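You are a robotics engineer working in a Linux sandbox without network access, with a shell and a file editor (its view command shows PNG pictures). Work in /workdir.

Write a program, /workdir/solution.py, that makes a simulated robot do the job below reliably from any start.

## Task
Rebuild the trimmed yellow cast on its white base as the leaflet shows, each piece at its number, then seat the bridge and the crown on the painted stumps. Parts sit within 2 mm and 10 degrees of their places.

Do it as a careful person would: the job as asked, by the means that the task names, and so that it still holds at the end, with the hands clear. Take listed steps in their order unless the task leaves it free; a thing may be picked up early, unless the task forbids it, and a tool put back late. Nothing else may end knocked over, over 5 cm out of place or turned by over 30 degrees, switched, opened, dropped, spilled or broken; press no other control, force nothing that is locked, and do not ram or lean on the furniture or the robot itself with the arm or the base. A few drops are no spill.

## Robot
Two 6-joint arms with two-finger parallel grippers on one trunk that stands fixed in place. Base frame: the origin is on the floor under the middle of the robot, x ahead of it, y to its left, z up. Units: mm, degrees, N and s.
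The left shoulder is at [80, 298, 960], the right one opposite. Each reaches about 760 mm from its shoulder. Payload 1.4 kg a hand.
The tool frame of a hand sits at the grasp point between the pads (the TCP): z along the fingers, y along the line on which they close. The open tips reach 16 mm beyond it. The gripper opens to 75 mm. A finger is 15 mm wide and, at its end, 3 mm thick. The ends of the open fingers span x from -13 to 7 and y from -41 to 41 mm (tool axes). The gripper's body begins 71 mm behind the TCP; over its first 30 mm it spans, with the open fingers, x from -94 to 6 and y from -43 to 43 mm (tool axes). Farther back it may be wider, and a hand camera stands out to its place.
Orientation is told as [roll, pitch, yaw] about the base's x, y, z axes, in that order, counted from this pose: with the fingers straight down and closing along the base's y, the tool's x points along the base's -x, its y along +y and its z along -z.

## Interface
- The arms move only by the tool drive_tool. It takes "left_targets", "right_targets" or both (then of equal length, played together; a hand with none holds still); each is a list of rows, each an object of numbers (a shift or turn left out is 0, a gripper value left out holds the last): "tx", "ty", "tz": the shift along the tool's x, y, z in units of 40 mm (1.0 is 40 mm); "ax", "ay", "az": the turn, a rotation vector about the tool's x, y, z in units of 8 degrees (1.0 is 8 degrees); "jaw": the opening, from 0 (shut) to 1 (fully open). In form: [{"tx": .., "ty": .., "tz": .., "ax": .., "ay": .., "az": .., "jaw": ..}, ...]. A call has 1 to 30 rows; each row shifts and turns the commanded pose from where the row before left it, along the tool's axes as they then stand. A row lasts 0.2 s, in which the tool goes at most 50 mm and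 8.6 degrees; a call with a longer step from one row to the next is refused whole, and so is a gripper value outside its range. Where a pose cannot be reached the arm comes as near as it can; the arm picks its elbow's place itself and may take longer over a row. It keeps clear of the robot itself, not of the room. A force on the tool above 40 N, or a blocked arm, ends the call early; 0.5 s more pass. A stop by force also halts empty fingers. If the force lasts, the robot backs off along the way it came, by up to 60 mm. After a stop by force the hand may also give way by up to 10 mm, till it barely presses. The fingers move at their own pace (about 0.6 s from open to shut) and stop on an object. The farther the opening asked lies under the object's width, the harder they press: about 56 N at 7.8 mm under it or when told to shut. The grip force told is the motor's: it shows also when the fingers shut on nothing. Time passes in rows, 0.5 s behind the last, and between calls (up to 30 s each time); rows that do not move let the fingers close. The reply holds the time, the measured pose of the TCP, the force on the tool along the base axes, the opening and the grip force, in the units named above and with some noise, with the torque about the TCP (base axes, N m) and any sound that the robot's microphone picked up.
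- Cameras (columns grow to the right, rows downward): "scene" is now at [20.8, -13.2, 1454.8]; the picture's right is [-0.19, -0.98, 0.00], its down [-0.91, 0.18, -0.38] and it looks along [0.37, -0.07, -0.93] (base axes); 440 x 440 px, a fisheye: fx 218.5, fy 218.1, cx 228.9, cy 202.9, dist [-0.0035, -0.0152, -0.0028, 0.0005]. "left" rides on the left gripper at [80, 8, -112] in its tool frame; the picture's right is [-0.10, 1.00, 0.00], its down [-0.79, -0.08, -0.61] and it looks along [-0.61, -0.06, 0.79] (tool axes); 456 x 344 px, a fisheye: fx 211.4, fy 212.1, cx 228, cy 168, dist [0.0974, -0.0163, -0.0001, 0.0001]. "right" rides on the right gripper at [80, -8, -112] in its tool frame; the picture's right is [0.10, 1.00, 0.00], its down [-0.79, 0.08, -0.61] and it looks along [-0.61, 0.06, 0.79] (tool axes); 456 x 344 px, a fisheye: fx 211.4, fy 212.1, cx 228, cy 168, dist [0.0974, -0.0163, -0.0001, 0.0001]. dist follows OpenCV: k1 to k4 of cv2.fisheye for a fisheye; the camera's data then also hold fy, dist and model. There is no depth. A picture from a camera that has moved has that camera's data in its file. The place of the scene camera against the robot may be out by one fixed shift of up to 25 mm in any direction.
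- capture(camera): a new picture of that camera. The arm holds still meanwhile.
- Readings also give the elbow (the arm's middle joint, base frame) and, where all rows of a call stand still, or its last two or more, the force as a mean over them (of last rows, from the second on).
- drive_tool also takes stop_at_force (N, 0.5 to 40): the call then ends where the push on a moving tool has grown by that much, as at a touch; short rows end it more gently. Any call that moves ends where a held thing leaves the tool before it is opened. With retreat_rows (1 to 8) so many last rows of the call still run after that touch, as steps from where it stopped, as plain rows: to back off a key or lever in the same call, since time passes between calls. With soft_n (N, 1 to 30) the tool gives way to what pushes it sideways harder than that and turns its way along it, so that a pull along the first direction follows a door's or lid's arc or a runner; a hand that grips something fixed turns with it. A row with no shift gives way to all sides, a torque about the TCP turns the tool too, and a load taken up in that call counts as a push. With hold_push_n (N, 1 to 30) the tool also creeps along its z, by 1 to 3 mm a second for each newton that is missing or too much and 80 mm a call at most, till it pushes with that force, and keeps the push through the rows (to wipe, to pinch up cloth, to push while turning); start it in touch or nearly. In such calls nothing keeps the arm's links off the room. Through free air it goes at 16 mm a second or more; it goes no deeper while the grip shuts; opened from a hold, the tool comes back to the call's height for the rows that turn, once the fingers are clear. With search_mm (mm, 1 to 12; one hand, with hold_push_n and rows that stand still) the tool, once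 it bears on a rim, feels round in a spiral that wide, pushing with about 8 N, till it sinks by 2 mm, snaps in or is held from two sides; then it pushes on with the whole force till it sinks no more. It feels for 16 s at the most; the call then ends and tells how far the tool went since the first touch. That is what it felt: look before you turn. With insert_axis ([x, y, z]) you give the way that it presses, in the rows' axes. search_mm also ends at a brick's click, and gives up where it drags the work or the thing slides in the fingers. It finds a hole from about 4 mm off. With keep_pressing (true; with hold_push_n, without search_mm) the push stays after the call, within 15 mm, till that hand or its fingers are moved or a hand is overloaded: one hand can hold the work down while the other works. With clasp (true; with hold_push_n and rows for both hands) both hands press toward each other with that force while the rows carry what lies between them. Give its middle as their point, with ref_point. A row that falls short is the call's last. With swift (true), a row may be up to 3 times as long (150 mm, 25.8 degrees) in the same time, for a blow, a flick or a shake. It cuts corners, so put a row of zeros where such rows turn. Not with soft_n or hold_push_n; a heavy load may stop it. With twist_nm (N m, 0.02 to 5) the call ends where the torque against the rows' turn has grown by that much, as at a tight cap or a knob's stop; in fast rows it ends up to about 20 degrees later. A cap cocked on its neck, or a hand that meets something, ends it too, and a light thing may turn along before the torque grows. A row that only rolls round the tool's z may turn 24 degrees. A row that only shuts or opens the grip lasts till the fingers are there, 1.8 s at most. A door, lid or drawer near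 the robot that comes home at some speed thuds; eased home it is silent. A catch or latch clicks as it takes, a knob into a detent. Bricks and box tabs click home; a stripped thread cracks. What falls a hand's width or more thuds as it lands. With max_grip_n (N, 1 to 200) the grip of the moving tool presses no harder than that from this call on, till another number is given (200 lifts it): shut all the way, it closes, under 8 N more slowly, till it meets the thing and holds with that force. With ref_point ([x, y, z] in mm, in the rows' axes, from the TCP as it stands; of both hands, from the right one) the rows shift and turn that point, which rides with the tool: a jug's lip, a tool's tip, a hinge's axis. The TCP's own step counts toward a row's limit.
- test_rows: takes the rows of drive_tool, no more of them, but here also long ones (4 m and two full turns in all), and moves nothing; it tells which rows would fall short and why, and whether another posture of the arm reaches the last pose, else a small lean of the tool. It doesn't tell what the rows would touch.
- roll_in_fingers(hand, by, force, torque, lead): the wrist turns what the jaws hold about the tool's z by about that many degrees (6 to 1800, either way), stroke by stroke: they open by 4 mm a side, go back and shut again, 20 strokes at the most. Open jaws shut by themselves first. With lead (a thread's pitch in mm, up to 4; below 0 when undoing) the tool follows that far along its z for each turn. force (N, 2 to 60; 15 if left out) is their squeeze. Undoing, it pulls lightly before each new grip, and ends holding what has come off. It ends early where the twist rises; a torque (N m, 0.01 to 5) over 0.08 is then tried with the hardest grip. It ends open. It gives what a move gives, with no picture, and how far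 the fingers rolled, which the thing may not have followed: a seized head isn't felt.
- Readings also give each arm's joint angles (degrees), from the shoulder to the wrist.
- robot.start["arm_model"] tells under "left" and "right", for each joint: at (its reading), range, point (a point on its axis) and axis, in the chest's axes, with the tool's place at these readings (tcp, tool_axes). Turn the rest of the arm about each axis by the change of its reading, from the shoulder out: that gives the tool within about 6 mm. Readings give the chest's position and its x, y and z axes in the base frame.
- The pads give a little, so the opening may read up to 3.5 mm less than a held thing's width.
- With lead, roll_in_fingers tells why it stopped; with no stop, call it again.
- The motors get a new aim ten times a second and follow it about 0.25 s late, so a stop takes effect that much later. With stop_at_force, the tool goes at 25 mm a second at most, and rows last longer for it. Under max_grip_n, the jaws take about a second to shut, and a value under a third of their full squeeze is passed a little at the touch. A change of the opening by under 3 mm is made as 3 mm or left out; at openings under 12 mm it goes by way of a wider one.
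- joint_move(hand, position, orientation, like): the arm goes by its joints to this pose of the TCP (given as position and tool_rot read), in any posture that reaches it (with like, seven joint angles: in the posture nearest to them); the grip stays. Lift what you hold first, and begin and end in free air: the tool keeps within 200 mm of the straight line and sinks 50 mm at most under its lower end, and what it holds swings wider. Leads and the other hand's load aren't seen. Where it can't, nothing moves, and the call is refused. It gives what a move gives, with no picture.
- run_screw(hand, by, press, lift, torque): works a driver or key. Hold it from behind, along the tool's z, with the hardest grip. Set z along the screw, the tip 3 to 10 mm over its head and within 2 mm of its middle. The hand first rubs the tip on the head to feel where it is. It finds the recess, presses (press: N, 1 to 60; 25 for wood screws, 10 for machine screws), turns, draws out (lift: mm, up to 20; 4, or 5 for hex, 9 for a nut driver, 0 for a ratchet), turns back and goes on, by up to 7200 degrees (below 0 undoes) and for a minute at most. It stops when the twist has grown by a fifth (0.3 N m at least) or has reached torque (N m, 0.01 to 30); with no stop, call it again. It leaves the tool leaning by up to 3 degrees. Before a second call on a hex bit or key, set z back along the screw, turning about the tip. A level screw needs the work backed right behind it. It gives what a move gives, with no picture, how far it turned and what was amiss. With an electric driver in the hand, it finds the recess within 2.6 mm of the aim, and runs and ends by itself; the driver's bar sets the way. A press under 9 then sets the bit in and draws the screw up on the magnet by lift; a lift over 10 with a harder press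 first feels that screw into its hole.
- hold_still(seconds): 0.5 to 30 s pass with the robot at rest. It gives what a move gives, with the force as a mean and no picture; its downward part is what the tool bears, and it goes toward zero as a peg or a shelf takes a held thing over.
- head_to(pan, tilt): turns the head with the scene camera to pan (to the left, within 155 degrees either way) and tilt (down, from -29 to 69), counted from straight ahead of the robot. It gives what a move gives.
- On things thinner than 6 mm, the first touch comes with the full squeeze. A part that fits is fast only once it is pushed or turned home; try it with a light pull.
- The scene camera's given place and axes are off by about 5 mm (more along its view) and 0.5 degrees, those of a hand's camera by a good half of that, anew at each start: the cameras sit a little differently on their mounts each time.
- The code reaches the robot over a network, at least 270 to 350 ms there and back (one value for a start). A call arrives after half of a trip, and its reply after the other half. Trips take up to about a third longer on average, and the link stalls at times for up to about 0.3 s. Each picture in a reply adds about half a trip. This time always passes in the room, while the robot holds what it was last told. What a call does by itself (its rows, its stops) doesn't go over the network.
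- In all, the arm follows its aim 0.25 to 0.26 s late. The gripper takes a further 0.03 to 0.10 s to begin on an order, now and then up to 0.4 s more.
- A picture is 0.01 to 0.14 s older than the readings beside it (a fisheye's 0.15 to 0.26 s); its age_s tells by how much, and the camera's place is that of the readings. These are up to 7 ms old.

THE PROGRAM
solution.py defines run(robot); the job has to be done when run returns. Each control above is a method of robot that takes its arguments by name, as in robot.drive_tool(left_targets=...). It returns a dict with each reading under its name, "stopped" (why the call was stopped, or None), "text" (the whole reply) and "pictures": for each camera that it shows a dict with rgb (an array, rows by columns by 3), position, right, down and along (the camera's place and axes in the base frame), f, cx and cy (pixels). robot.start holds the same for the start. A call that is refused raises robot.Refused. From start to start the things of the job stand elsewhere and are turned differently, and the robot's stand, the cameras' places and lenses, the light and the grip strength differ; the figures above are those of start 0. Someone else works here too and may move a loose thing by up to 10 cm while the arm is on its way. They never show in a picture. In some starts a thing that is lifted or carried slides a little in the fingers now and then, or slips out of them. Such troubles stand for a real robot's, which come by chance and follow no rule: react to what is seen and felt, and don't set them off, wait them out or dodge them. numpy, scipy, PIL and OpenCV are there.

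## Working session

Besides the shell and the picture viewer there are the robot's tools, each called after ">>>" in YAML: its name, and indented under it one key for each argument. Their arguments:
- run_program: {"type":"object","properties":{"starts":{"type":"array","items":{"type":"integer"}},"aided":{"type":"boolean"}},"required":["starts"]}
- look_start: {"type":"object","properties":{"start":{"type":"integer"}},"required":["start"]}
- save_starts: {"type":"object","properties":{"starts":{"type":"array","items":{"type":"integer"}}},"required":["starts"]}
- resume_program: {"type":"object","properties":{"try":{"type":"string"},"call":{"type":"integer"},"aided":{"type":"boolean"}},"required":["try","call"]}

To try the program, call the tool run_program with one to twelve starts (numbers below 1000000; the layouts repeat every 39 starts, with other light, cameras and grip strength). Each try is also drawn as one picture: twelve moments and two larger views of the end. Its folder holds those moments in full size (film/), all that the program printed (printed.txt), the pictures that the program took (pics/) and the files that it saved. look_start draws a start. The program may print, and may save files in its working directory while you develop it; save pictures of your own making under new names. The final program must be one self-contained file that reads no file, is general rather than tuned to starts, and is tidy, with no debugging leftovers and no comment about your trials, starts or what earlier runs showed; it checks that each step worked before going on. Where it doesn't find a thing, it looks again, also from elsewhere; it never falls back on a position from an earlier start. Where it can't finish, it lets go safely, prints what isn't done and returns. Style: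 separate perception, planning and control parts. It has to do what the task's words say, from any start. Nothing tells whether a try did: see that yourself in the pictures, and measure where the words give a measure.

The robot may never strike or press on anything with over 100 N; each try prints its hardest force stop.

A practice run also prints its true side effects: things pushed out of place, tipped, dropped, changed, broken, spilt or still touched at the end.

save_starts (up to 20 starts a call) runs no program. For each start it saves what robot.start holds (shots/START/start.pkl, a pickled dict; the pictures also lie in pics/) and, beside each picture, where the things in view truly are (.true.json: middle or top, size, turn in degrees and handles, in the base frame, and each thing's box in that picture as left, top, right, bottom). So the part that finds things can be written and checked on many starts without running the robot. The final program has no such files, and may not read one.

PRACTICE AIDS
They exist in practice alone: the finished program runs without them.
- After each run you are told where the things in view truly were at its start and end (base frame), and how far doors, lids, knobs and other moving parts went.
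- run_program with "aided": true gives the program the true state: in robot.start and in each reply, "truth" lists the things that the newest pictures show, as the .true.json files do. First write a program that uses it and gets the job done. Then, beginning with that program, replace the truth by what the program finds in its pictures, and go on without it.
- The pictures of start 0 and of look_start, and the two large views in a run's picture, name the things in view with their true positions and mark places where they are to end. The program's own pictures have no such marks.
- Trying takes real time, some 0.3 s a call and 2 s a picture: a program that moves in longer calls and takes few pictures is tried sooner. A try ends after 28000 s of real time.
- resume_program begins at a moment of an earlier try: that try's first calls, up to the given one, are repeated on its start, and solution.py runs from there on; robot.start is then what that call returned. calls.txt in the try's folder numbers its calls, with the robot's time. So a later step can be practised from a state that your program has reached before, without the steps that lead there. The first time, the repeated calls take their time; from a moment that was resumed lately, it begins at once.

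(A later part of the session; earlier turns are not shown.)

```bash
cd /workdir && cat src/80_run.py src/70_job.py
```

```text
# ======================================================================================
# The job.
# ======================================================================================

class Job(Handler):
    def recover(self, trouble):
        """Draws the working hand clear after a step that went wrong, with its part if it still has it."""
        print("Trouble:", trouble)
        say(); budget() #DEV
        arm, hold = self.active, self.hold
        if arm is not None:
            arm.reset_command()
            if hold is not None and arm.opening < hold.opening - 3.5:
                self.hold = None
                self.room.lose(hold.part, arm.tool @ hold.pose)
            if self.hold is None and 3 < arm.opening < 45 and arm.jaw == 0:
                arm.set_fingers(arm.opening + 1.7, 4)
                arm.set_fingers(arm.opening + RELEASE_PLAY)
            lowest = apply(arm.tool, PAD_CORNERS if self.hold is None else hold.load)[:, 2].min()
            over_cast = self.room.from_rim(arm.tool[:3, 3]) < 25
            floor, self.cast_in_doubt = BENCH + (BASE_HEIGHT + 33 if over_cast else 48), self.cast_in_doubt or over_cast
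            if lowest < floor - 3:
                arm.rise(floor - lowest)
        if isinstance(trouble, BaseMoved):
            self.find_cast()
            self.room.map_heights()

    def persist(self, step, rounds, failure):
        """Takes a step until it works, drawing clear after each trouble."""
        trouble = None
        for _ in range(rounds):
            try:
                if trouble is not None:
                    self.recover(trouble)
                return step(trouble)
            except Hopeless:
                raise
            except (Trouble, self.robot.Refused) as error:
                trouble = error
        raise Hopeless("%s (%s)" % (failure, trouble))

    def get_ready(self):
        """Finds the base and the leaflet, calibrates the arms and finds the parts."""
        def find_base_and_arms(_):
            if self.active is not None:
                self.park(self.active)
            self.overview()
            self.calibrate()

        def find_parts(_):
            self.survey()
            self.find_parts()

        self.persist(find_base_and_arms, 4, "the base is not found")
        self.persist(find_parts, 3, "the bench cannot be surveyed")

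    def planner(self, part, *options):
        return Planner(part, self.room, [arm.calibration for arm in self.arms], *options)

    def carry_on(self, planner, must_stage):
        """Takes the held part to its seat, or to the bench for another grip. Returns whether it went to its seat."""
        hold = self.hold
        state = self.arms.index(hold.arm), hold.square_pose, hold.opening + 1, hold.arm.tool[:3, 3]
        try:
            stage = planner.dropping_place(*state) if hold.grip.rough else planner.destination(*state, must_stage)
        except NoGrip:
            if not planner.give:
                raise
            stage = planner.dropping_place(*state)
        if stage is None:
            self.insert()
        else:
            planner.staged.append(stage)
            self.put_down(stage)
        return stage is None

    def place(self, part):
        """Takes a part to its seat, changing the grip on the way or beginning again as often as need be.

        It is left for later if one of the parts before it turns out to be missing.
        """
        shunned, staged, failed, give, released = [], [], [], 0.0, False

        def attempt(trouble):
            nonlocal give, released
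            if isinstance(trouble, NoGrip):
                give = min(give + 0.7, 2.8)
                if self.hold is None and part in self.room.loose:
                    self.look_around(self.room.loose[part].middle)
            elif not isinstance(trouble, BaseMoved):
                failed.append(self.hold)
            stuck = isinstance(trouble, Stuck) or sum(hold is self.hold for hold in failed) > 1
            for _ in range(7):
                if released:
                    self.check_seat(part)
                    released = False
                    if part not in self.room.seated:
                        raise Trouble("the %s does not sit right" % part.name)
                elif self.cast_in_doubt and self.hold is None:
                    self.review()
                if self.hold is None and self.missing()[:1] != [part]:
                    return
                find = None if self.hold else self.locate(part)
                planner = self.planner(part, shunned, staged, give)
                if find:
                    index, grip = planner.first_grip(find)
                    shunned.append((index, grip.poses))
                    self.pick(find, self.arms[index], grip)
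                released = self.carry_on(planner, stuck and not find)
            raise Trouble("no grip on the %s has led to its seat" % part.name)

        self.persist(attempt, 20, "the %s is not seated" % part.name)

    def missing(self):
        return [part for part in PARTS if part not in self.room.seated]

    def review(self, _=None):
        """Looks over the cast from up to three sides, and checks anew the parts that are in doubt."""
        room = self.room
        for group in ((PIECES[1], PIECES[0], PIECES[2], BRIDGE), (PIECES[3], PIECES[4]), (PIECES[5], PIECES[6], CROWN)):
            parts = set_in_order(set(group) & set(room.seated))
            view = self.side_view(group[0]) if parts else None
            for part in parts:
                offset, score = fit_seated([view], room.base, part, room.seated)
                say('review', part.name[:5], fmt(to_twist(offset))[2], round(score, 2)) if not sits_right(offset, score) else 0 #DEV
                if not sits_right(offset, score):
                    self.check_seat(part)
        self.cast_in_doubt = False

    def assemble(self):
        """Seats the parts in their order, and looks over the cast when its pieces are in and when all is."""
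        for _ in range(3 * len(PARTS)):
            part = self.missing()[0]
            self.place(part)
            checkpoint(str(PARTS.index(part) + 1), self) if part in self.room.seated else 0 #DEV
            if not self.missing() or (part in PIECES and self.missing()[0] not in PIECES):
                self.persist(self.review, 3, "the cast cannot be looked over")
            if not self.missing():
                return
        raise Hopeless("the parts do not stay in place")

    def leave(self, _=None):
        """Puts down what is still held, and parks the arm."""
        if self.hold is not None:
            hold, planner = self.hold, self.planner(self.hold.part, [], [], 2.8)
            self.put_down(planner.dropping_place(self.arms.index(hold.arm), hold.square_pose, hold.opening + 1, hold.arm.tool[:3, 3]))
        if self.active is not None:
            self.park(self.active)


def run(robot):
    job = Job(robot)
    try:
        job.get_ready()
        job.assemble()
    except Hopeless as trouble:
        print("Given up:", trouble)
    try:
        job.persist(job.leave, 3, "the arm cannot be parked")
    except Hopeless as trouble:
        print("Given up:", trouble)
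    missing = [part.name for part in job.missing()]
    print("Not in place: " + ", ".join(missing) if missing else "The cast is rebuilt, with the bridge and the crown on it.")


# ======================================================================================
# Control: getting to know the bench.
# ======================================================================================

class Workplace:
    """The two arms and what is known of the bench. One arm works while the other is parked."""

    READY = np.array([0.0, -12, 112, 72, 90, 0])
    PARKED = np.array([0.0, -38, 91, 42, 90, 0])

    def __init__(self, robot):
        self.robot = robot
        self.arms = [Arm(robot, hand) for hand in ("left", "right")]
        self.room = Room()
        self.active = None

    def travel(self, arm, goal, load=None):
        if self.active not in (None, arm):
            self.park(self.active)
        self.active = arm
        opening = arm.jaw * FULL_OPENING if load is None else arm.opening
        waypoints = route(arm.calibration, self.room, arm.joints, goal, opening, load)
        if waypoints is None:
            legs = [route(arm.calibration, self.room, *ends, opening, load) for ends in ((arm.joints, self.READY), (self.READY, goal))]
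            note(kind='noway',state=pickle.dumps((arm.calibration,self.room,arm.joints,goal,opening,load))) if len([e for e in LOG if e['kind']=='noway'])<2 else 0; say('via ready') #DEV
            if any(leg is None for leg in legs):
                raise Trouble("no clear way for the %s arm" % arm.hand)
            waypoints = np.vstack(legs)
        arm.glide(waypoints, 42 if load is None else 24, rest=2)

    def park(self, arm):
        self.travel(arm, self.PARKED)
        self.active = None

    def view(self, arm, ignore=None, steadiness=(1e-3, 1e-3)):
        """Takes a picture with a hand's camera; the fingers and the loose parts, but for one, may hide things in it."""
        picture = arm.look()
        parts = [(part.shape, find.pose) for part, find in self.room.loose.items() if part is not ignore]
        return View(picture, picture.camera, [(fingers(arm.opening), arm.tool)] + parts, information(*steadiness))

    def with_cast(self, view):
        """That view, with the base and what sits on it as one more body that hides things."""
        return in_frame(view, np.eye(4), [(cast_shape(tuple(self.room.seated)), self.room.base)])

    def overview(self):
        """Parks the arms, and finds the base and the leaflet roughly with the head's camera."""
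        for arm in self.arms:
            arm.reset_command()
            arm.glide(self.PARKED)
        for pan, tilt in ((0, 58), (20, 50), (-20, 66)):
            self.robot.head_to(pan=pan, tilt=tilt)
            picture = Picture(self.robot.capture(camera="scene")["pictures"]["scene"])
            centre = find_white_disc(picture, (500, 0), (300, 400))
            if centre is not None:
                self.room.base = shift(*centre[:2], BENCH + BASE_HEIGHT)
                self.room.leaflet = find_leaflet([picture], centre, 300, (-90, 90))
            if self.room.leaflet is not None:
                return
        raise Trouble("the base or the leaflet is not to be seen")

    def calibrate(self):
        """Shows each arm the base, and its own fingers, until their places are known."""
        sightings, pictures = [], []
        for arm in self.arms:
            tried, own, gains = [], [], []
            for _ in range(14):
                seen = sum(s.calibration is arm.calibration for s in sightings)
                arm.jaw = 0.0 if seen > 1 and arm.calibration.fingers else 1.0
                tried.append(calibration_posture(arm.calibration, self.room, arm.jaw * FULL_OPENING, tried, seen > 1))
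                self.travel(arm, tried[-1])
                own.append(arm.look())
                if arm.jaw:
                    sight_fingers(arm.calibration, own)
                own[-1].camera = arm.calibration.camera(arm.joints)
                view = View(own[-1], own[-1].camera, [(fingers(arm.opening), arm.tool)])
                fit = find_base(view, self.room.base[:3, 3], 25 if seen else 60)
                if fit is None:
                    continue
                gains.append(white_gains(view.picture, fit.pose))
                sightings.append(Sighting(arm.calibration, view, fit))
                base, misfit = calibrate(sightings)
                self.room.leaflet = shift(*(base - self.room.base)[:3, 3]) @ self.room.leaflet
                self.room.base = base
                if sum(s.calibration is arm.calibration for s, m in zip(sightings, misfit) if m < 9) >= 7:
                    break
            else:
                raise Trouble("the %s camera does not see the base well" % arm.hand)
            arm.calibration.white = np.median(gains, 0)
            pictures += [(arm, picture.balanced(arm.calibration.white)) for picture in own]
            for owner, picture in pictures:
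                picture.camera = owner.calibration.camera(picture.joints)
            leaflet = find_leaflet([p for _, p in pictures], self.room.leaflet[:3, 3], 60, heading(self.room.leaflet) + np.array([-8, 8]))
            if leaflet is not None:
                self.room.leaflet, self.room.leaflet_doubt = leaflet, 8.0 if arm is self.arms[-1] else 15.0
        for _, picture in pictures:
            self.room.survey.add(picture)

    def survey(self, turned=0.0):
        """Looks over the bench in front of the leaflet with both hands' cameras."""
        middle = apply(inverse(self.room.leaflet), self.room.base[:3, 3])[0]
        targets = [apply(self.room.leaflet, (middle + x, y, 0)) for x, y in ((-170, -260), (-170, -90), (0, -90), (0, -270), (190, -260), (190, -90))]
        for arm in sorted(self.arms, key=lambda arm: arm is not self.active):
            arm.jaw = 0.0
            for target in targets:
                outward = unit((target - arm.kinematics.root) * [1, 1, 0])
                side = unit(apply(turn("z", turned), -0.45 * outward) + [0, 0, 1])
                joints, _ = posture_toward(arm.calibration, self.room, target, (200, 240, 290), lambda sides: -sides @ side, 25)
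                if joints is not None:
                    self.travel(arm, joints)
                    self.room.survey.add(arm.look())

    def close_view(self, point, cost, ignore=None, steadiness=(2.5, 1.0)):
        """A near view of a point from the side that costs least, or None; cost rates unit vectors toward the camera."""
        options = [(arm, *posture_toward(arm.calibration, self.room, point, (100, 120, 145, 180), cost, 14)) for arm in self.arms]
        arm, joints, _ = min(options, key=lambda option: option[2] + 0.12 * (option[0] is not self.active))
        if joints is None:
            return None
        arm.jaw = 0.0
        self.travel(arm, joints)
        return self.view(arm, ignore, steadiness)

    def recognise(self, parts, views, point):
        """The likely finds at a point, on whatever may bear a part there; parts known elsewhere are less likely."""
        survey, racks = self.room.survey, self.room.survey.racks()
        on_rack, near_rack = racks[cell_of(point)], cv2.dilate(np.uint8(racks), disc(5))[cell_of(point)]
        bearers = [(True, BENCH + RACK_TOP), (False, BENCH), (False, BENCH + RACK_TOP)] if near_rack else [(False, BENCH)]
        if near_rack and not on_rack:
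            bearers[:2] = bearers[1::-1]
        if point[2] > self.room.base[2, 3]:
            bearers = [(False, self.room.base[2, 3])]
        finds = []
        for racked, floor in bearers:
            along = survey.rack_heading(point) if racked else None
            yaws = range(0, 360, 12) if along is None else (along, along + 180)
            finds += [replace(find, score=find.score - 0.1 * (find.part in self.room.loose))
                      for find in identify(parts, views, point, racked, floor, yaws)
                      if find.part is not CROWN or along is None or find.pose[:2, 0] @ turn("z", along)[:2, 0] > 0]
            if max((find.score for find in finds), default=0) > 1.0:
                break
        return sorted(finds, key=lambda find: -find.score)

    def examine(self, parts, point, least=SURE):
        """Looks at a spot from several sides, until it is plain which of the parts lies there and how.

        A view that belies a good find is set aside once, since something may have been in its way.
        """
        views, sides, finds = [], [], []
        while len(sides) < 4:
            faces = finds[0].unseen_faces(sides) if finds else []
            view = self.close_view(point, lambda d: np.abs(d[..., 2] - 0.65) + sum(np.maximum(d @ side - 0.4, 0) for side in sides)
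                                   + (3 * np.maximum(0.7 - np.max([d @ face for face in faces], 0), 0) if faces else 0))
            if view is None:
                break
            self.room.survey.add(view.picture)
            sides.append(unit(view.camera[:3, 3] - point))
            newer = self.recognise(parts, views + [self.with_cast(view)], point)
            note(kind='examine',views=[(np.uint8(np.clip(v.picture.rgb,0,255)),v.camera,v.picture.opening,v.others[0][1]) for v in [view]],point=point,racked=bool(newer) and newer[0].racked,finds=[(f.part.name,f.pose,f.score) for f in newer],count=len(views),parts=[p.name for p in parts]) #DEV
            if not newer or newer[0].score < least - (0.15 if views else 0.35):
                if finds and finds[0].score > SURE and len(sides) == len(views) + 1:
                    continue
                return None
            views.append(self.with_cast(view))
            finds, point = newer, newer[0].middle
            rivals = [find.score for find in finds if find.part is not finds[0].part or separation(find.pose, finds[0].pose)[1] > 40]
            plain = finds[0].score - max(rivals, default=0) > 0.08
            if len(views) > 1 and (plain if finds[0].part in PIECES else finds[0].racked or (plain and not finds[0].unseen_faces(sides))):
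                break
        if not finds or finds[0].score < least:
            return None
        return replace(finds[0], sure=finds[0].score > SURE).turned_like(self.room.last_seen.get(finds[0].part))

    def survey_around(self, point, radius):
        """Looks at the bench around a point from several sides, in place of what was known of it."""
        pictures = []
        for arm in sorted(self.arms, key=lambda arm: arm is not self.active):
            arm.jaw = 0.0
            for _ in range(3):
                sides = [unit(picture.camera[:3, 3] - point) for picture in pictures]
                joints, _ = posture_toward(arm.calibration, self.room, point, (190, 230, 270), lambda d: (
                    2 * np.abs(d[..., 2] - 0.85) + sum(6 * np.maximum(d @ side - 0.75, 0) for side in sides)), 30)
                if joints is not None and len(pictures) < 5:
                    self.travel(arm, joints)
                    pictures.append(arm.look())
        self.room.survey.forget(point, radius)
        for picture in pictures:
            self.room.survey.add(picture)

    def find_parts(self, middle=np.zeros(3), radius=np.inf, apart=14, least=SURE):
        """Within a radius: keeps the finds that the survey bears out, and examines the spots apart from them for missing parts."""
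        def explains(find, material, spot, margin=14):
            reach = np.linalg.norm(apply(find.pose, find.part.hull)[:, :2] - spot[:2], axis=1).min()
            return reach < (margin if material == find.part.material else 1.4 * margin * (material == "porcelain"))

        def within(point, border):
            return np.linalg.norm((point - middle)[:2]) < radius - border

        room = self.room
        spots = [(material, spot) for material in ("yellow", "porcelain") for spot in room.survey.spots(material)
                 if within(spot, 0) and room.from_rim(spot) > -8 and room.from_leaflet(spot) + room.leaflet_doubt > 8]
        note(kind='spots',spots=list(spots)) #DEV
        for part, find in list(room.loose.items()):
            if within(find.middle, 15) and not any(explains(find, *spot) for spot in spots if spot[0] == part.material):
                room.lose(part, find.pose)
        settled = list(room.seated)
        while spots:
            missing = [part for part in PARTS if part not in room.loose and part not in room.seated]
            spots = [spot for spot in spots if not any(explains(find, *spot, apart) for find in room.loose.values())
                     and any(part.material == spot[0] for part in missing)]
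            room.map_heights([spot for _, spot in spots])
            if spots:
                material, spot = spots.pop(0)
                parts = [part for part in PARTS if part.material == material and part not in settled]
                find = self.examine(parts if least == SURE else [part for part in parts if part in missing], spot, least)
                earlier = find and room.loose.get(find.part)
                if earlier and np.linalg.norm(earlier.middle - find.middle) > 20:
                    settled.append(find.part)
                    spots.append((material, earlier.middle))
                if find and (not earlier or find.part in settled):
                    room.loose[find.part] = find
        room.map_heights()

    def find_cast(self):
        """Finds the base anew, near where it was."""
        room = self.room
        for half, distances in ((40, (150, 190)), (130, (230, 280)), (130, (190, 240))):
            for arm in sorted(self.arms, key=lambda arm: arm is not self.active):
                joints, _ = posture_toward(arm.calibration, room, room.base[:3, 3], distances, lambda sides: -sides[..., 2], 35)
                if joints is not None:
                    self.travel(arm, joints)
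                    view = self.view(arm)
                    fit = track_base(view, room.base, room.seated)
                    fit = fit if fit.support > 0.7 else find_base(view, room.base[:3, 3], half, room.seated)
                    if fit is not None:
                        room.base = shift(*fit.pose[:2, 3], BENCH + BASE_HEIGHT) @ turn("z", heading(fit.pose))
                        return
        raise Trouble("the base is not to be seen")

    def look_around(self, point):
        """Renews what is known of the bench and of the parts around a point."""
        point = np.r_[point[:2], BENCH]
        self.survey_around(point, 135)
        self.find_parts(point, 135)

    def search_base(self, part):
        """Looks for a piece that has come to lie on the base."""
        view = self.close_view(self.room.base[:3, 3], lambda d: -3 * d[..., 2]) if part in PIECES else None
        if view is not None:
            fit = follow_base(view, self.room.base, self.room.seated, 3.5)
            for spot in strays(view, fit.pose if fit.support > 0.3 else self.room.base, self.room.seated):
                find = None if part in self.room.loose else self.examine([part], spot)
                if find:
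                    self.room.loose[part] = find
            self.room.map_heights()

    def survey_anew(self, turns):
        say('survey anew') #DEV
        self.room.survey = Survey()
        self.find_cast()
        for turned in turns:
            self.survey(turned)
        self.find_parts()

    def seek(self, part):
        """Looks for a part near where it last was, close by the others, and all over the bench from other sides."""
        last = self.room.last_seen[part][:3, 3] if part in self.room.last_seen else None
        steps = [] if last is None else [lambda: self.look_around(last)]
        steps.insert(0 if last is not None and self.room.from_rim(last) < 0 else 1, lambda: self.search_base(part))
        steps.append(lambda: self.find_parts(apart=6))
        for turns in ((40, -40), (0, 80, -80)):
            steps += [functools.partial(self.survey_anew, turns), lambda: self.find_parts(apart=4, least=0.68)]
        for step in steps:
            step()
            if part in self.room.loose:
                return self.room.loose[part]
        raise Hopeless("the %s is not to be found" % part.name)
```

```bash
cd /workdir && ls dev/src_053 | head -3 && cat dev/t_roll.py && cat dev/t_basin.py | head -60 && grep -n "HAND_CORNERS\|PAD_CORNERS" src/20_models.py src/50_room.py && cat src/50_room.py
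```

```text
00_geometry.py
10_kinematics.py
20_models.py
# plans the chain from each rest of a part, taking the outcome from the basin map
exec(open("dev/t_all.py").read())
P=PARTS[int(sys.argv[1])]
def settle(P,T):
    u=T[2,:3]; pts=P.hull-centre_of_mass(P.shape); H=lambda u:-(u@pts.T).min(-1)
    for _ in range(200):
        a=unit(np.cross(u,(0.3,0.5,0.81))); r=unit(u+0.05*(ring(1,24)@np.array([a,np.cross(u,a)]))); h=H(r)
        if h.min()>H(u)-1e-4: break
        u=r[h.argmin()]
    rest=max(P.rests,key=lambda r:r[2,:3]@u)
    return max((shift(*apply(T,P.middle)[:2],BENCH)@turn('z',y)@rest for y in range(0,360,10)),key=lambda S:np.sum(S[:3,:3]*T[:3,:3]))
for k,rest in enumerate(P.rests):
    if len(sys.argv)>2 and k not in eval(sys.argv[2]): continue
    room=room_of(16); room.loose={}; room.seated=PARTS[:PARTS.index(P)]; T=shift(440,-190,BENCH)@turn('z',70*k)@rest; row=''; staged=[]; t=time.time()
    try:
      for it in range(8):
        f=room.loose[P]=Find(P,T); row+=' %d%s'%(lean(T),T[2,:2].round(1))
        pl=Planner(P,room,cals,[],staged,0); i,g=pl.first_grip(f); del room.loose[P]; tool=T@g.poses; st=(i,inverse(g.poses),g.widths,tool[:3,3])
        d=pl.dropping_place(*st) if g.rough else pl.destination(*st)
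        row+=' -%s(w%.0f c%.1f t%d)->'%('R'*g.rough,g.widths,g.costs,np.degrees(np.arcsin(tool[2,0])))
        if d is None: row+=' seat'; break
        staged.append(d); row+='%d'%lean(d); T=settle(P,d) if g.rough or any(d[2,:3]@l[2,:3]>.999 for l in P.leans) else d
    except Trouble as e: row+=' NOGRIP'
    print(row,'%.0fs'%(time.time()-t),flush=True)
exec(open("dev/env.py").read())
def settle(P,u):
    pts=P.hull-centre_of_mass(P.shape); H=lambda u:-(u@pts.T).min(-1); top=H(u); 
    for _ in range(200):
        a=unit(np.cross(u,(0.3,0.5,0.81))); ring_=unit(u+0.02*(ring(1,24)@np.array([a,np.cross(u,a)]))); h=H(ring_)
        if h.min()>H(u)-1e-4: break
        u=ring_[h.argmin()]
    return u,top,H(u)
for P in PARTS[3:5]:
    print(P.name,centre_of_mass(P.shape).round(1),[(round(lean(r)),r[2,:2].round(1).tolist(),round(float(apply(r,centre_of_mass(P.shape))[2]),1)) for r in P.rests])
    for ax,u0 in (('x',(0,0,1.)),('y',(0,0,1.)),('z',(0,1.,0))):
        row=[]
        for a in range(0,360,10):
            u,top,low=settle(P,apply(turn(ax,a),u0)); k=int(np.argmax([r[2,:3]@u for r in P.rests])); row.append('%d:%d%s(%.1f)'%(a,k,'' if P.rests[k][2,:3]@u>0.98 else '?',top))
        print(ax,' '.join(row))
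src/20_models.py:234:PAD_CORNERS = np.array([(6.5, 0, 16), (-5.5, 0, 16), (-32, 0, -11.7), (-64, 0, -38), (6.5, 0, -38)])
src/50_room.py:17:HAND_CORNERS = HAND_BODY[ConvexHull(HAND_BODY).vertices]


# ======================================================================================
# Planning: what stands in the way.
# ======================================================================================

def box_surface(low, high, spacing):
    """Points all over the faces of a box."""
    axes = [np.linspace(a, b, max(2, int(np.ceil((b - a) / spacing)) + 1)) for a, b in zip(low, high)]
    points = np.array(list(itertools.product(*axes)))
    return points[(np.isclose(points, low) | np.isclose(points, high)).any(1)]


HAND_BODY = np.vstack([box_surface((-94, -45, -88), (6, 45, -71), 18), box_surface((-94, -60, -130), (6, 60, -101), 30),
                       box_surface((-84, -40, -270), (-4, 40, -160), 45),
                       box_surface((62, -24, -132), (100, 24, -94), 16), box_surface((20, -12, -150), (50, 12, -125), 30)])
HAND_CORNERS = HAND_BODY[ConvexHull(HAND_BODY).vertices]


def finger_points(opening):
    """Points on the fingers, close together near the tips."""
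    z = np.array([16, 13, 10, 6, 1, -5, -12, -21, -32, -45, -58.0])
    cuts = np.array(FINGER_CUTS)[::-1]
    back, inner, outer = (np.interp(z, cuts[:, 0], cuts[:, k]) for k in (1, 2, 3))
    x = np.linspace(back, FINGER_FRONT + 0.5, 6)
    return np.vstack([np.stack(np.broadcast_arrays(x, side * (opening / 2 + y), z), -1).reshape(-1, 3)
                      for side in (-1, 1) for y in (inner, outer)])


def carried(poses, points):
    """Points of the tool at each of a stack of tool poses."""
    return points @ np.swapaxes(poses[..., :3, :3], -1, -2) + poses[..., None, :3, 3]


class Room:
    """The bench, the leaflet with the wall behind it, the base, the parts, the other clutter and the robot's trunk."""

    def __init__(self):
        self.leaflet, self.leaflet_doubt = None, 40.0
        self.base = None
        self.loose, self.last_seen = {}, {}
        self.seated = []
        self.survey = Survey()
        self.heights = self.wide_heights = np.full(GRID.shape[:2], CLUTTER)
        self.open_bench = np.zeros(GRID.shape[:2], bool)

    def lose(self, part, pose):
        """Notes that a part is no longer known to lie anywhere, and the pose that it last had."""
        self.loose.pop(part, None)
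        self.last_seen[part] = pose

    def map_heights(self, unknown=()):
        """Takes over the survey's heights, less the known parts; the unknown spots count as tall."""
        heights, racks = self.survey.heights(), self.survey.racks()
        self.open_bench = self.survey.bench()
        for find in self.loose.values():
            outline = cv2.convexHull(np.c_[cell_of(apply(find.pose, find.part.hull))][:, ::-1].astype(np.int32))
            under = cv2.dilate(cv2.fillConvexPoly(np.zeros(heights.shape, np.uint8), outline, 1), disc(2)) > 0
            self.survey.cleared[under] = np.where(racks[under] | find.racked, RACK_TOP, 0)
        heights = np.minimum(heights, self.survey.cleared)
        self.open_bench |= self.survey.cleared == 0
        for spot in unknown:
            under = np.linalg.norm(GRID[..., :2] - spot[:2], axis=2) < 20
            heights[under] = np.maximum(heights[under], 36)
            self.open_bench &= ~under
        heights[self.from_rim(GRID) < 4] = 0
        heights[self.from_leaflet(GRID + [0, 0, 10]) + self.leaflet_doubt < 3] = 0
        heights = ndimage.grey_opening(np.float32(heights), 2)
        self.heights, self.wide_heights = cv2.dilate(heights, disc(1)), cv2.dilate(heights, disc(5))

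    def bodies(self, ignore=None):
        """The shapes and poses of the parts, but for one."""
        return ([(find.part.shape, find.pose) for find in self.loose.values() if find.part is not ignore]
                + [(part.shape, self.base @ part.seat) for part in self.seated if part is not ignore])

    def from_leaflet(self, points):
        x, y, z = np.moveaxis(apply(inverse(self.leaflet), points), -1, 0)
        slope = np.radians(LEAFLET_LEAN)
        face = (z - 7.5) * np.sin(slope) - y * np.cos(slope)
        board = np.maximum.reduce([np.abs(x) - LEAFLET_WIDTH / 2, face, -y - 3, z - 7.5 - LEAFLET_LENGTH * np.cos(slope)])
        return np.minimum(board, LEAFLET_DEPTH - 20 - y) - self.leaflet_doubt

    def from_rim(self, points):
        """How far points are outside the base, as seen from above."""
        return np.linalg.norm(points[..., :2] - self.base[:2, 3], axis=-1) - 51

    def from_base(self, points):
        """The base's table overhangs its foot."""
        outside, z = self.from_rim(points), points[..., 2] - self.base[2, 3]
        return np.maximum(z, np.minimum(outside + 7, np.maximum(outside, -20 - z)))

    @staticmethod
    def from_trunk(points):
        return np.maximum(points[..., 0] - 165, points[..., 2] - 920)

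    def distances(self, points, ignore=None, wide=False):
        """About how far each point is from everything but the ignored part."""
        heights = self.wide_heights if wide else self.heights
        distance = np.minimum.reduce([points[..., 2] - BENCH - heights[cell_of(points)],
                                      self.from_leaflet(points), self.from_base(points), self.from_trunk(points)])
        low = points[..., 2] < BENCH + BASE_HEIGHT + 45
        points, nearest = points[low], distance[low]
        for shape, pose in self.bodies(ignore):
            near = ((points - pose[:3, 3]) ** 2).sum(-1) < 48 ** 2
            if near.any():
                nearest[near] = np.minimum(nearest[near], shape.distance(apply(inverse(pose), points[near])))
        distance[low] = nearest
        return distance

    def hidden(self, point, eyes, ignore=None, near=16):
        """How deep things may reach into the lines of sight from some eyes to a point, but for those near it."""
        points = point + np.multiply.outer(np.arange(near, 100, 6.0), unit(eyes - point))
        return np.clip(-self.distances(points, ignore).min(0), 0, 15)

    def clearance(self, poses, opening, ignore=None, load=None):
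        """For tool poses: the room left to the hand's body, and to its fingers and their load."""
        fingers = finger_points(opening) if load is None else np.vstack([finger_points(opening), load])
        return [self.distances(carried(poses, points), ignore, wide).min(-1) for points, wide in ((HAND_BODY, True), (fingers, False))]
```

```bash
cd /workdir && cat src/20_models.py; cut -c1-220 runs/053_start21/say.txt | head -70
```

```text
# ======================================================================================
# The things of the job, as shapes.
# ======================================================================================

BENCH = 740.0
BASE_HEIGHT = 54.0

# In the base's frame the top face is at z = 0 and the front teeth are toward -y.
BASE_OUTLINE = [(12.01, -40.81), (30.22, -30.70), (41.23, -8.66), (41.24, 23.52), (30.16, 35.65)]
# Sockets 1 to 7: x, y, the angle of the outward direction, and the outer and inner widths.
SOCKETS = [(-25.49, 12.54, 185.4, 5.35, 3.68), (-23.89, 2.18, 193.5, 5.35, 3.68), (-21.04, -6.49, 203.1, 5.35, 3.68),
           (-11.57, -19.51, 234.6, 9.34, 5.75), (14.63, -16.95, 316.2, 9.34, 5.75), (23.99, 2.22, 346.5, 5.35, 3.68),
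           (25.60, 12.55, 354.6, 5.35, 3.68)]
SOCKET_LENGTH = 8.03
BASE_DIGITS = [(-37.2, 11.3), (-35.3, -0.5), (-31.6, -10.9), (-18.2, -28.9), (23.0, -24.9), (35.2, -0.4), (37.2, 12.3)]


def prism(outline, bottom, top):
    return [(x, y, z) for z in (bottom, top) for x, y in outline]


def box(low, high):
    return np.array(list(itertools.product(*zip(low, high))), float)


def ring(radius, count=16):
    angles = np.arange(count) * 2 * np.pi / count
    return radius * np.c_[np.cos(angles), np.sin(angles)]


def socket_pose(index):
    """A socket's mouth in the base's frame: its -y points out of the arch."""
    x, y, outward, _, _ = SOCKETS[index]
    return shift(x, y, 0) @ turn("z", outward + 90)


def base_shape():
    outline = BASE_OUTLINE + [(-x, y) for x, y in BASE_OUTLINE[::-1]]
    half, holes = SOCKET_LENGTH / 2, []
    for index, (_, _, _, outer, inner) in enumerate(SOCKETS):
        mouth = [(-outer / 2, -half, 0), (outer / 2, -half, 0), (inner / 2, half, 0), (-inner / 2, half, 0)]
        holes.append((apply(socket_pose(index), mouth), (0, 0, 1), "dark"))
    return Shape([(prism(outline, -13, 0), "white"), (prism(ring(49), -16, -12), "hidden")], holes, spacing=1.3)


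BASE = base_shape()

# The cast is an arch that is sawn into seven pieces. Places on it are lengths from the front's middle.
# A piece's frame is at the root of its peg, with x along the arch and -y pointing out of it.
PIECE_NAMES = ("red die", "gap piece", "blue die", "short front piece", "long front piece", "green die", "molar piece")
ENDS = ((-52.9, -43.7), (-42.9, -32.75), (-32.05, -25.3), (-24.55, -0.05), (0.3, 32.15), (32.8, 42.9), (43.6, 52.85))
PEG_PLACES = (-48.3, -37.82, -28.64, -12.31, 16.31, 37.82, 48.3)
PEG_LENGTH, STUMP_FOOT, STUMP_HEIGHT, RIM_GAP = 9.8, 13.3, 4.6, 0.2
# Half of a cross-section, as (y, z).
DIE_SECTION = ((7, 0), (7, 10.4), (3.5, STUMP_FOOT))
GAP_SECTION = ((7, 0), (7, 9.85), (2.5, 12.45))
GUM_SECTION = ((7, 0), (7, 9.85), (4.4, 12.7), (2.2, 14.2))
# Place, width, depth, height, and the share of the width and of the depth that is left near the top.
TEETH = ((2.4, 4.1, 5.6, 21.2, 1.0, 0.54), (8.2, 4.9, 5.5, 21.3, 1.0, 0.54), (14.65, 6.1, 7.0, 20.9, 0.82, 0.59),
         (21.4, 5.6, 8.1, 19.8, 1.0, 0.94), (28.6, 6.4, 8.3, 19.7, 0.91, 0.94), (48.3, 9.3, 9.7, 20.8, 1.0, 0.98))
# Length, outer width and inner width, at the root and at the tip.
SMALL_PEG, LARGE_PEG = ((7.1, 3.8, 2.8), (5.8, 2.6, 1.85)), ((7.1, 7.9, 4.9), (5.6, 6.5, 4.1))
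# The colour, and the width and depth at the foot and at the top.
STUMPS = {0: ("red", (5.5, 6.0), (4.2, 4.8)), 2: ("blue", (3.3, 5.1), (2.4, 3.9)), 5: ("green", (5.5, 6.0), (4.2, 4.8))}
# The porcelain teeth, by the piece that they sit on: width, depth and height of the rim and of three rings.
CAPS = {0: ((7.3, 8.2, 0), (9.2, 10.3, 2.8), (9.5, 10.0, 5.5), (7.7, 7.9, 7.6)),
        1: ((5.4, 4.9, 1.2), (10.3, 10.5, 3.0), (10.5, 10.1, 5.6), (8.3, 7.7, 7.7)),
        2: ((4.8, 6.3, 0), (6.6, 8.5, 3.4), (6.8, 8.0, 5.7), (4.4, 6.4, 7.8)),
        5: ((7.2, 7.5, 0), (9.8, 10.4, 3.0), (9.6, 9.9, 4.9), (8.4, 8.2, 7.0))}
# The racks: a board, and the height at which the porcelain sits on its posts.
RACK_SIZE, RACK_TOP, POST_HEIGHT = (48.0, 190.0), 14.8, 7.5


def arch_pose(place):
    x = 26.04 * np.sin(np.linspace(-1.5, 1.5, 601))
    y = 23.83 - 46.87 * (1 - np.abs(x / 26.04) ** 2.25) ** (1 / 2.25)
    length = np.r_[0, np.cumsum(np.hypot(np.diff(x), np.diff(y)))]
    angle = np.degrees(np.arctan2(np.gradient(y), np.gradient(x)))
    x, y, angle = (np.interp(place + length[-1] / 2, length, column) for column in (x, y, angle))
    return shift(x, y, 0) @ turn("z", angle)


def oval(width, depth, height, corners=8):
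    circle = ring(1, 2 * corners)[1::2]
    outline = np.sign(circle) * np.abs(circle) ** 0.77 * [width, depth] * (0.49 + 0.24 / corners)
    return np.c_[outline, np.full(corners, height)]


def oblong(width, depth, height):
    return np.array([(x * width / 2, y * depth / 2, height) for x, y in ((-1, -1), (1, -1), (1, 1), (-1, 1))])


def tooth(width, depth, height, upper_width, upper_depth):
    upper = width * upper_width, depth * upper_depth
    return np.vstack([oval(0.8 * width, 0.8 * depth, 12.6), oval(width, depth, 15.1),
                      oval(*upper, height - 1.7), oval(0.65 * upper[0], 0.6 * upper[1], height)])


def piece_shape(index):
    own = inverse(arch_pose(PEG_PLACES[index]))
    start, end = ENDS[index]
    teeth = [(side * place, size) for place, *size in TEETH for side in (-1, 1)
             if start < side * place < end and index not in STUMPS]
    half = DIE_SECTION if index in STUMPS else GUM_SECTION if teeth else GAP_SECTION
    section = [(0, side * y - 0.2 * (len(teeth) > 1), z) for y, z in half for side in (-1, 1)]
    slices = [apply(own @ arch_pose(place), section) for place in np.linspace(start, end, max(1, len(teeth)) + 1)]
    parts = [(np.vstack(pair), "yellow") for pair in zip(slices, slices[1:])]
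    parts += [(apply(own @ arch_pose(place), tooth(*size)), "yellow") for place, size in teeth]
    peg = zip(LARGE_PEG if len(teeth) > 1 else SMALL_PEG, (0.3, -PEG_LENGTH))
    parts.append(([(side * width / 2, y * length / 2, z) for (length, outer, inner), z in peg
                   for y, width in ((-1, outer), (1, inner)) for side in (-1, 1)], "yellow"))
    if index in STUMPS:
        colour, foot, top = STUMPS[index]
        parts.append((np.vstack([oblong(*foot, STUMP_FOOT - 0.1), oblong(*top, STUMP_FOOT + STUMP_HEIGHT)]), colour))
    return Shape(parts)


def porcelain_shape(middle, indices):
    """Porcelain teeth in the frame of the middle one, which is at the level of their rims."""
    parts, hollows = [], []
    for index in indices:
        rim, *rings = CAPS[index]
        pose = inverse(arch_pose(PEG_PLACES[middle])) @ arch_pose(PEG_PLACES[index])
        points = np.vstack([oblong(*rim) if index in STUMPS else oval(*rim)] + [oval(*size, 12) for size in rings])
        parts.append((apply(pose, points), "porcelain"))
        if index in STUMPS:
            hollows.append((apply(pose, oblong(rim[0] - 1, rim[1] - 1, 0)[::-1]), (0, 0, -1), "dark"))
    return Shape(parts, hollows)


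def centre_of_mass(shape):
    return np.average([points.mean(0) for points in shape.parts], 0, [ConvexHull(points).volume for points in shape.parts])


def resting_poses(shape):
    """The poses in which a shape lies on the plane z = 0, the steadiest first. Of near ones, the squarest counts."""
    middle, hull, found = centre_of_mass(shape), ConvexHull(shape.corners), []
    for plane in np.unique(hull.equations.round(3), axis=0):
        axes = Rotation.align_vectors([[0, 0, -1]], [plane[:3]])[0].as_matrix()
        points = (shape.corners - middle) @ axes.T
        height = -points[:, 2].min()
        foot = ConvexHull(points[points[:, 2] < 0.25 - height, :2], qhull_options="QJ")
        steadiness, square = -foot.equations[:, 2].max() / height, np.abs(plane[:3]).max() > 0.98
        if steadiness > (-0.02 if square else 0.045):
            found.append((square, steadiness, shift(0, 0, height) @ make_pose(axes) @ shift(*-middle)))
    poses = []
    for _, steadiness, pose in sorted(found, key=lambda item: item[:2], reverse=True):
        if all(pose[2, :3] @ other[2, :3] < 0.95 for _, other in poses):
            poses.append((steadiness, pose))
    return [pose for _, pose in sorted(poses, key=lambda item: -item[0])]


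def rack_shape(middle=None, indices=()):
    """The bit of a rack under a part, in that part's frame, with the posts for those porcelain teeth."""
    top = -POST_HEIGHT if indices else 0.0
    posts = [(apply(inverse(arch_pose(PEG_PLACES[middle])) @ arch_pose(PEG_PLACES[index]),
                    np.vstack([oblong(*STUMPS[index][1], z) for z in (top, 0)])), "porcelain") for index in indices]
    return Shape([(box((-20, -20, top - RACK_TOP), (20, 20, top)), "wood")] + posts, spacing=20)


@dataclass(eq=False)
class Part:
    """A thing to be placed: its seat in the base's frame, and how high over that it enters.

    It stands upright on the plane z = -foot of its own frame. In a rack, its origin is at the height racked.
    On the bench it stays in its rests; let go in one of its leans, it falls upright.
    """
    name: str
    shape: Shape
    material: str
    seat: np.ndarray
    entry: float
    foot: float
    racked: float
    rack: Shape

    def __post_init__(self):
        self.hull = self.shape.corners[ConvexHull(self.shape.corners).vertices]
        self.middle = middle_of(self.hull)
        self.wide = np.ptp(self.hull[:, 0]) > 20
        self.upright = shift(*-self.middle[:2], self.foot)
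        rests, leans = [pose for pose in resting_poses(self.shape) if lean(pose) > 15], []
        if self.material == "porcelain":
            rests = [pose for pose in rests if lean(pose) > 80 and np.abs(pose[2, :2 - self.wide]).min() < 0.2]
            leans = [turn(axis, angle) @ self.upright for axis in "xy" for angle in (-27, 27)]
        self.rests = [self.upright] + rests
        self.leans = [shift(0, 0, -apply(pose, self.hull)[:, 2].min()) @ pose for pose in leans]


PIECES = [Part(name, piece_shape(index), "yellow", arch_pose(PEG_PLACES[index]), PEG_LENGTH, PEG_LENGTH, RACK_TOP, rack_shape())
          for index, name in enumerate(PIECE_NAMES)]
BRIDGE, CROWN = (Part(name, porcelain_shape(middle, indices), "porcelain", PIECES[middle].seat @ shift(0, 0, STUMP_FOOT + RIM_GAP),
                      STUMP_HEIGHT - RIM_GAP, 0.0, RACK_TOP + POST_HEIGHT, rack_shape(middle, [k for k in indices if k in STUMPS]))
                 for name, middle, indices in (("bridge", 1, (0, 1, 2)), ("crown", 5, (5,))))
PARTS = PIECES + [BRIDGE, CROWN]


def set_in_order(parts):
    return [part for part in PARTS if part in parts]


@functools.lru_cache(maxsize=None)
def cast_shape(seated):
    """The base with those parts in their seats."""
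    lumps = list(zip(BASE.parts, BASE.materials))
    for part in seated:
        lumps += [(apply(part.seat, points), material) for points, material in zip(part.shape.parts, part.shape.materials)]
    return Shape(lumps, [mark for mark, piece in zip(BASE.marks, PIECES) if piece not in seated], spacing=1.3)


# The leaflet's frame is on the bench under the middle of its lower edge, with y toward its back.
LEAFLET_WIDTH, LEAFLET_LENGTH, LEAFLET_LEAN, LEAFLET_DEPTH = 420.0, 297.0, 30.0, 193.0
LEAFLET_FACE = shift(0, 0, 7.5) @ turn("x", -LEAFLET_LEAN)
LEAFLET = Shape([(apply(LEAFLET_FACE, box((-LEAFLET_WIDTH / 2, 0, 0), (LEAFLET_WIDTH / 2, 1, LEAFLET_LENGTH))), "white")], spacing=6)

# The hand, in its tool frame.
CAMERA_AXES = np.array([[-0.0978, 0.9952, 0.0], [-0.7864, -0.0773, -0.6127], [-0.6098, -0.0599, 0.7903]]).T
FULL_OPENING = 75.0


def camera_mount(hand):
    mirror = np.diag([1.0, 1.0 if hand == "left" else -1.0, 1.0])
    axes = mirror @ CAMERA_AXES @ np.diag([mirror[1, 1], 1, 1])
    return make_pose(Rotation.from_matrix(axes).as_matrix(), mirror @ [80, 8, -112])


# Cuts through a finger: z, the x of its back edge, and from the closing plane the y of the inner
# and outer face at its front edge and of the inner face at its back edge.
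FINGER_FRONT = 6.0
FINGER_CUTS = ((15.4, -6.7, 0.0, 2.55, 0.0), (-11.7, -32.0, 1.2, 7.44, 1.2), (-38.0, -64.0, 3.0, 18.4, 5.0), (-60.0, -90.0, 4.0, 24.0, 6.0))
# The corners of a finger's inner face, and the point between the pads that a grip is steered by.
PAD_CORNERS = np.array([(6.5, 0, 16), (-5.5, 0, 16), (-32, 0, -11.7), (-64, 0, -38), (6.5, 0, -38)])
PAD_MIDDLE = np.array([0.0, 0.0, 12.0])


@functools.lru_cache(maxsize=None)
def fingers_shape(tenths):
    """Both fingers in the tool's frame, at an opening in tenths of a mm."""
    parts = []
    for side in (-1, 1):
        cuts = [[(x, side * (tenths / 20 + y), z) for x, y in ((FINGER_FRONT, inner), (FINGER_FRONT, outer), (back, rear), (back, rear + 0.5 * outer))]
                for z, back, inner, outer, rear in FINGER_CUTS]
        parts += [(cuts[0] + cuts[1], "black"), (cuts[1] + cuts[2], "black"), (cuts[2] + cuts[3], "hidden")]
    return Shape(parts, spacing=1.5)


def fingers(opening):
    return fingers_shape(max(0, round(10 * opening)))
467 review gap p 1.2 1.07
469 check [1.2 -1.2 -0.8 -2.1] 1.06
471 check [1.2 -0. 0.2 -0.7] 0.56
513 pick gap piece right  tilt -23  off 4.0 tries 1 [0. 0.1 0.8] w 14.0 13.4 12.9 F 24.8 sc 1.25 sank [0. 0. 0.1]
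523 put 90 [-1. -0.1] 1 [0.4 -0.3 0.8 0. -0.1 0.1] 0.9
543 pick gap piece right  tilt -45  off 2.3 tries 1 [0.7 0.9 0.3] w 14.0 13.6 12.9 F 23.7 sc 1.20 sank [-0.3 -0.7 -0.5]
554 put 0 [0. 0.] 2 [1.9 0. 4.5 -0. 0.2 0.4] 0.4
560
596 pick gap piece right  tilt -48  off 0.5 tries 2 [-0.8 0.2 -0.1] w 11.2 10.9 10.4 F 22.2 sc 1.10 sank [-0.3 0.1 -0.4]
607 put 0 [0. 0.] 1 [3.8 -0.8 -2.9 -0.1 0. -0.2] -0.1
625 pick gap piece right  tilt -22  off 0.5 tries 0 [1.8 -0.2 -0.5] w 14.0 13.4 12.9 F 24.4 sc 1.33 sank [0.1 0.1 0.1]
651 in  [1.1 -4.2 13.8] [0.8 -3.5 13.4] [-1.4 0.5 10.1] [-0.8 0.4 5.] P[-0.5 0.7 3.7] P[-0.8 0.6 3.5] aim [-0.9 0.1 10.2] h 3.1 [0.7 0.3 -2.]
658 check [0.1 0.5 0.3 0.5] 1.42
658 CK 2
672 pick long front piece right R tilt 8  off 1.9 tries 1 [0.1 0.2 -0.1] w 38.9 38.8 38.2 F 22.5 sc 1.12 sank [-0. -0. 0.]
682 put 44 [0. -0.7] 1 [0.1 -0.2 -0.5 -0. -0.1 0.] 0.2
717 pick long front piece right R tilt 29  off 4.1 tries 1 [0.6 -1. -0.4] w 31.0 30.8 30.3 F 22.4 sc 1.26 sank [0.1 0.1 -0.4]
727 put 88 [-1. -0.3] 1 [1.9 0.2 -0.2 -0.1 0. -0.] -0.1
761 pick long front piece right R tilt 21  off 2.7 tries 0 [-0.2 -0.1 0.] w 39.1 40.0 39.4 F 22.5 sc 1.06 sank [0.2 0. 0.3]
771 put 37 [-0.4 -0.4] 1 [6.3 2. -0.4 0. -0.6 0.7] -0.5
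809 pick long front piece right R tilt 1  off 2.4 tries 2 [0.1 -0.2 -0.9] w 38.8 37.9 37.4 F 22.9 sc 1.32 sank [0.8 0.3 0.]
819 put 53 [-0.4 -0.7] 1 [1.2 2.1 -1.4 0.2 -0.4 0.2] 0.2
861 pick long front piece right R tilt -27  off 2.0 tries 0 [-0.3 -0.1 0.1] w 30.9 30.8 30.3 F 22.7 sc 1.34 sank [-0.2 -0.1 0.1]
871 put 87 [-0.9 -0.3] 1 [3. -1.1 4.1 -0.1 -0.1 0.1] -0.2
906 pick long front piece right R tilt 22  off 3.4 tries 1 [0.1 -0.1 -0.4] w 38.9 39.8 39.4 F 22.9 sc 1.26 sank [0.6 0.3 -0.1]
917 put 41 [-0.5 -0.4] 2 [3.3 1.1 0.7 0.1 -0.5 0.2] -0.2
950 pick long front piece right R tilt -34  off 1.4 tries 0 [-0.7 0.1 -0.7] w 38.5 37.4 36.9 F 22.8 sc 1.26 sank [0.7 0.2 0.5]
960 put 158 [0.1 -0.4] 1 [5. 0.1 0.8 0. -0.5 0.] -0.5
965
989
1014
1039
1064
1089
1114
1139
1164
1189
1214
1239
1264
1289
1314
1339
1364
1364 cpu 189 t 3668.2
```

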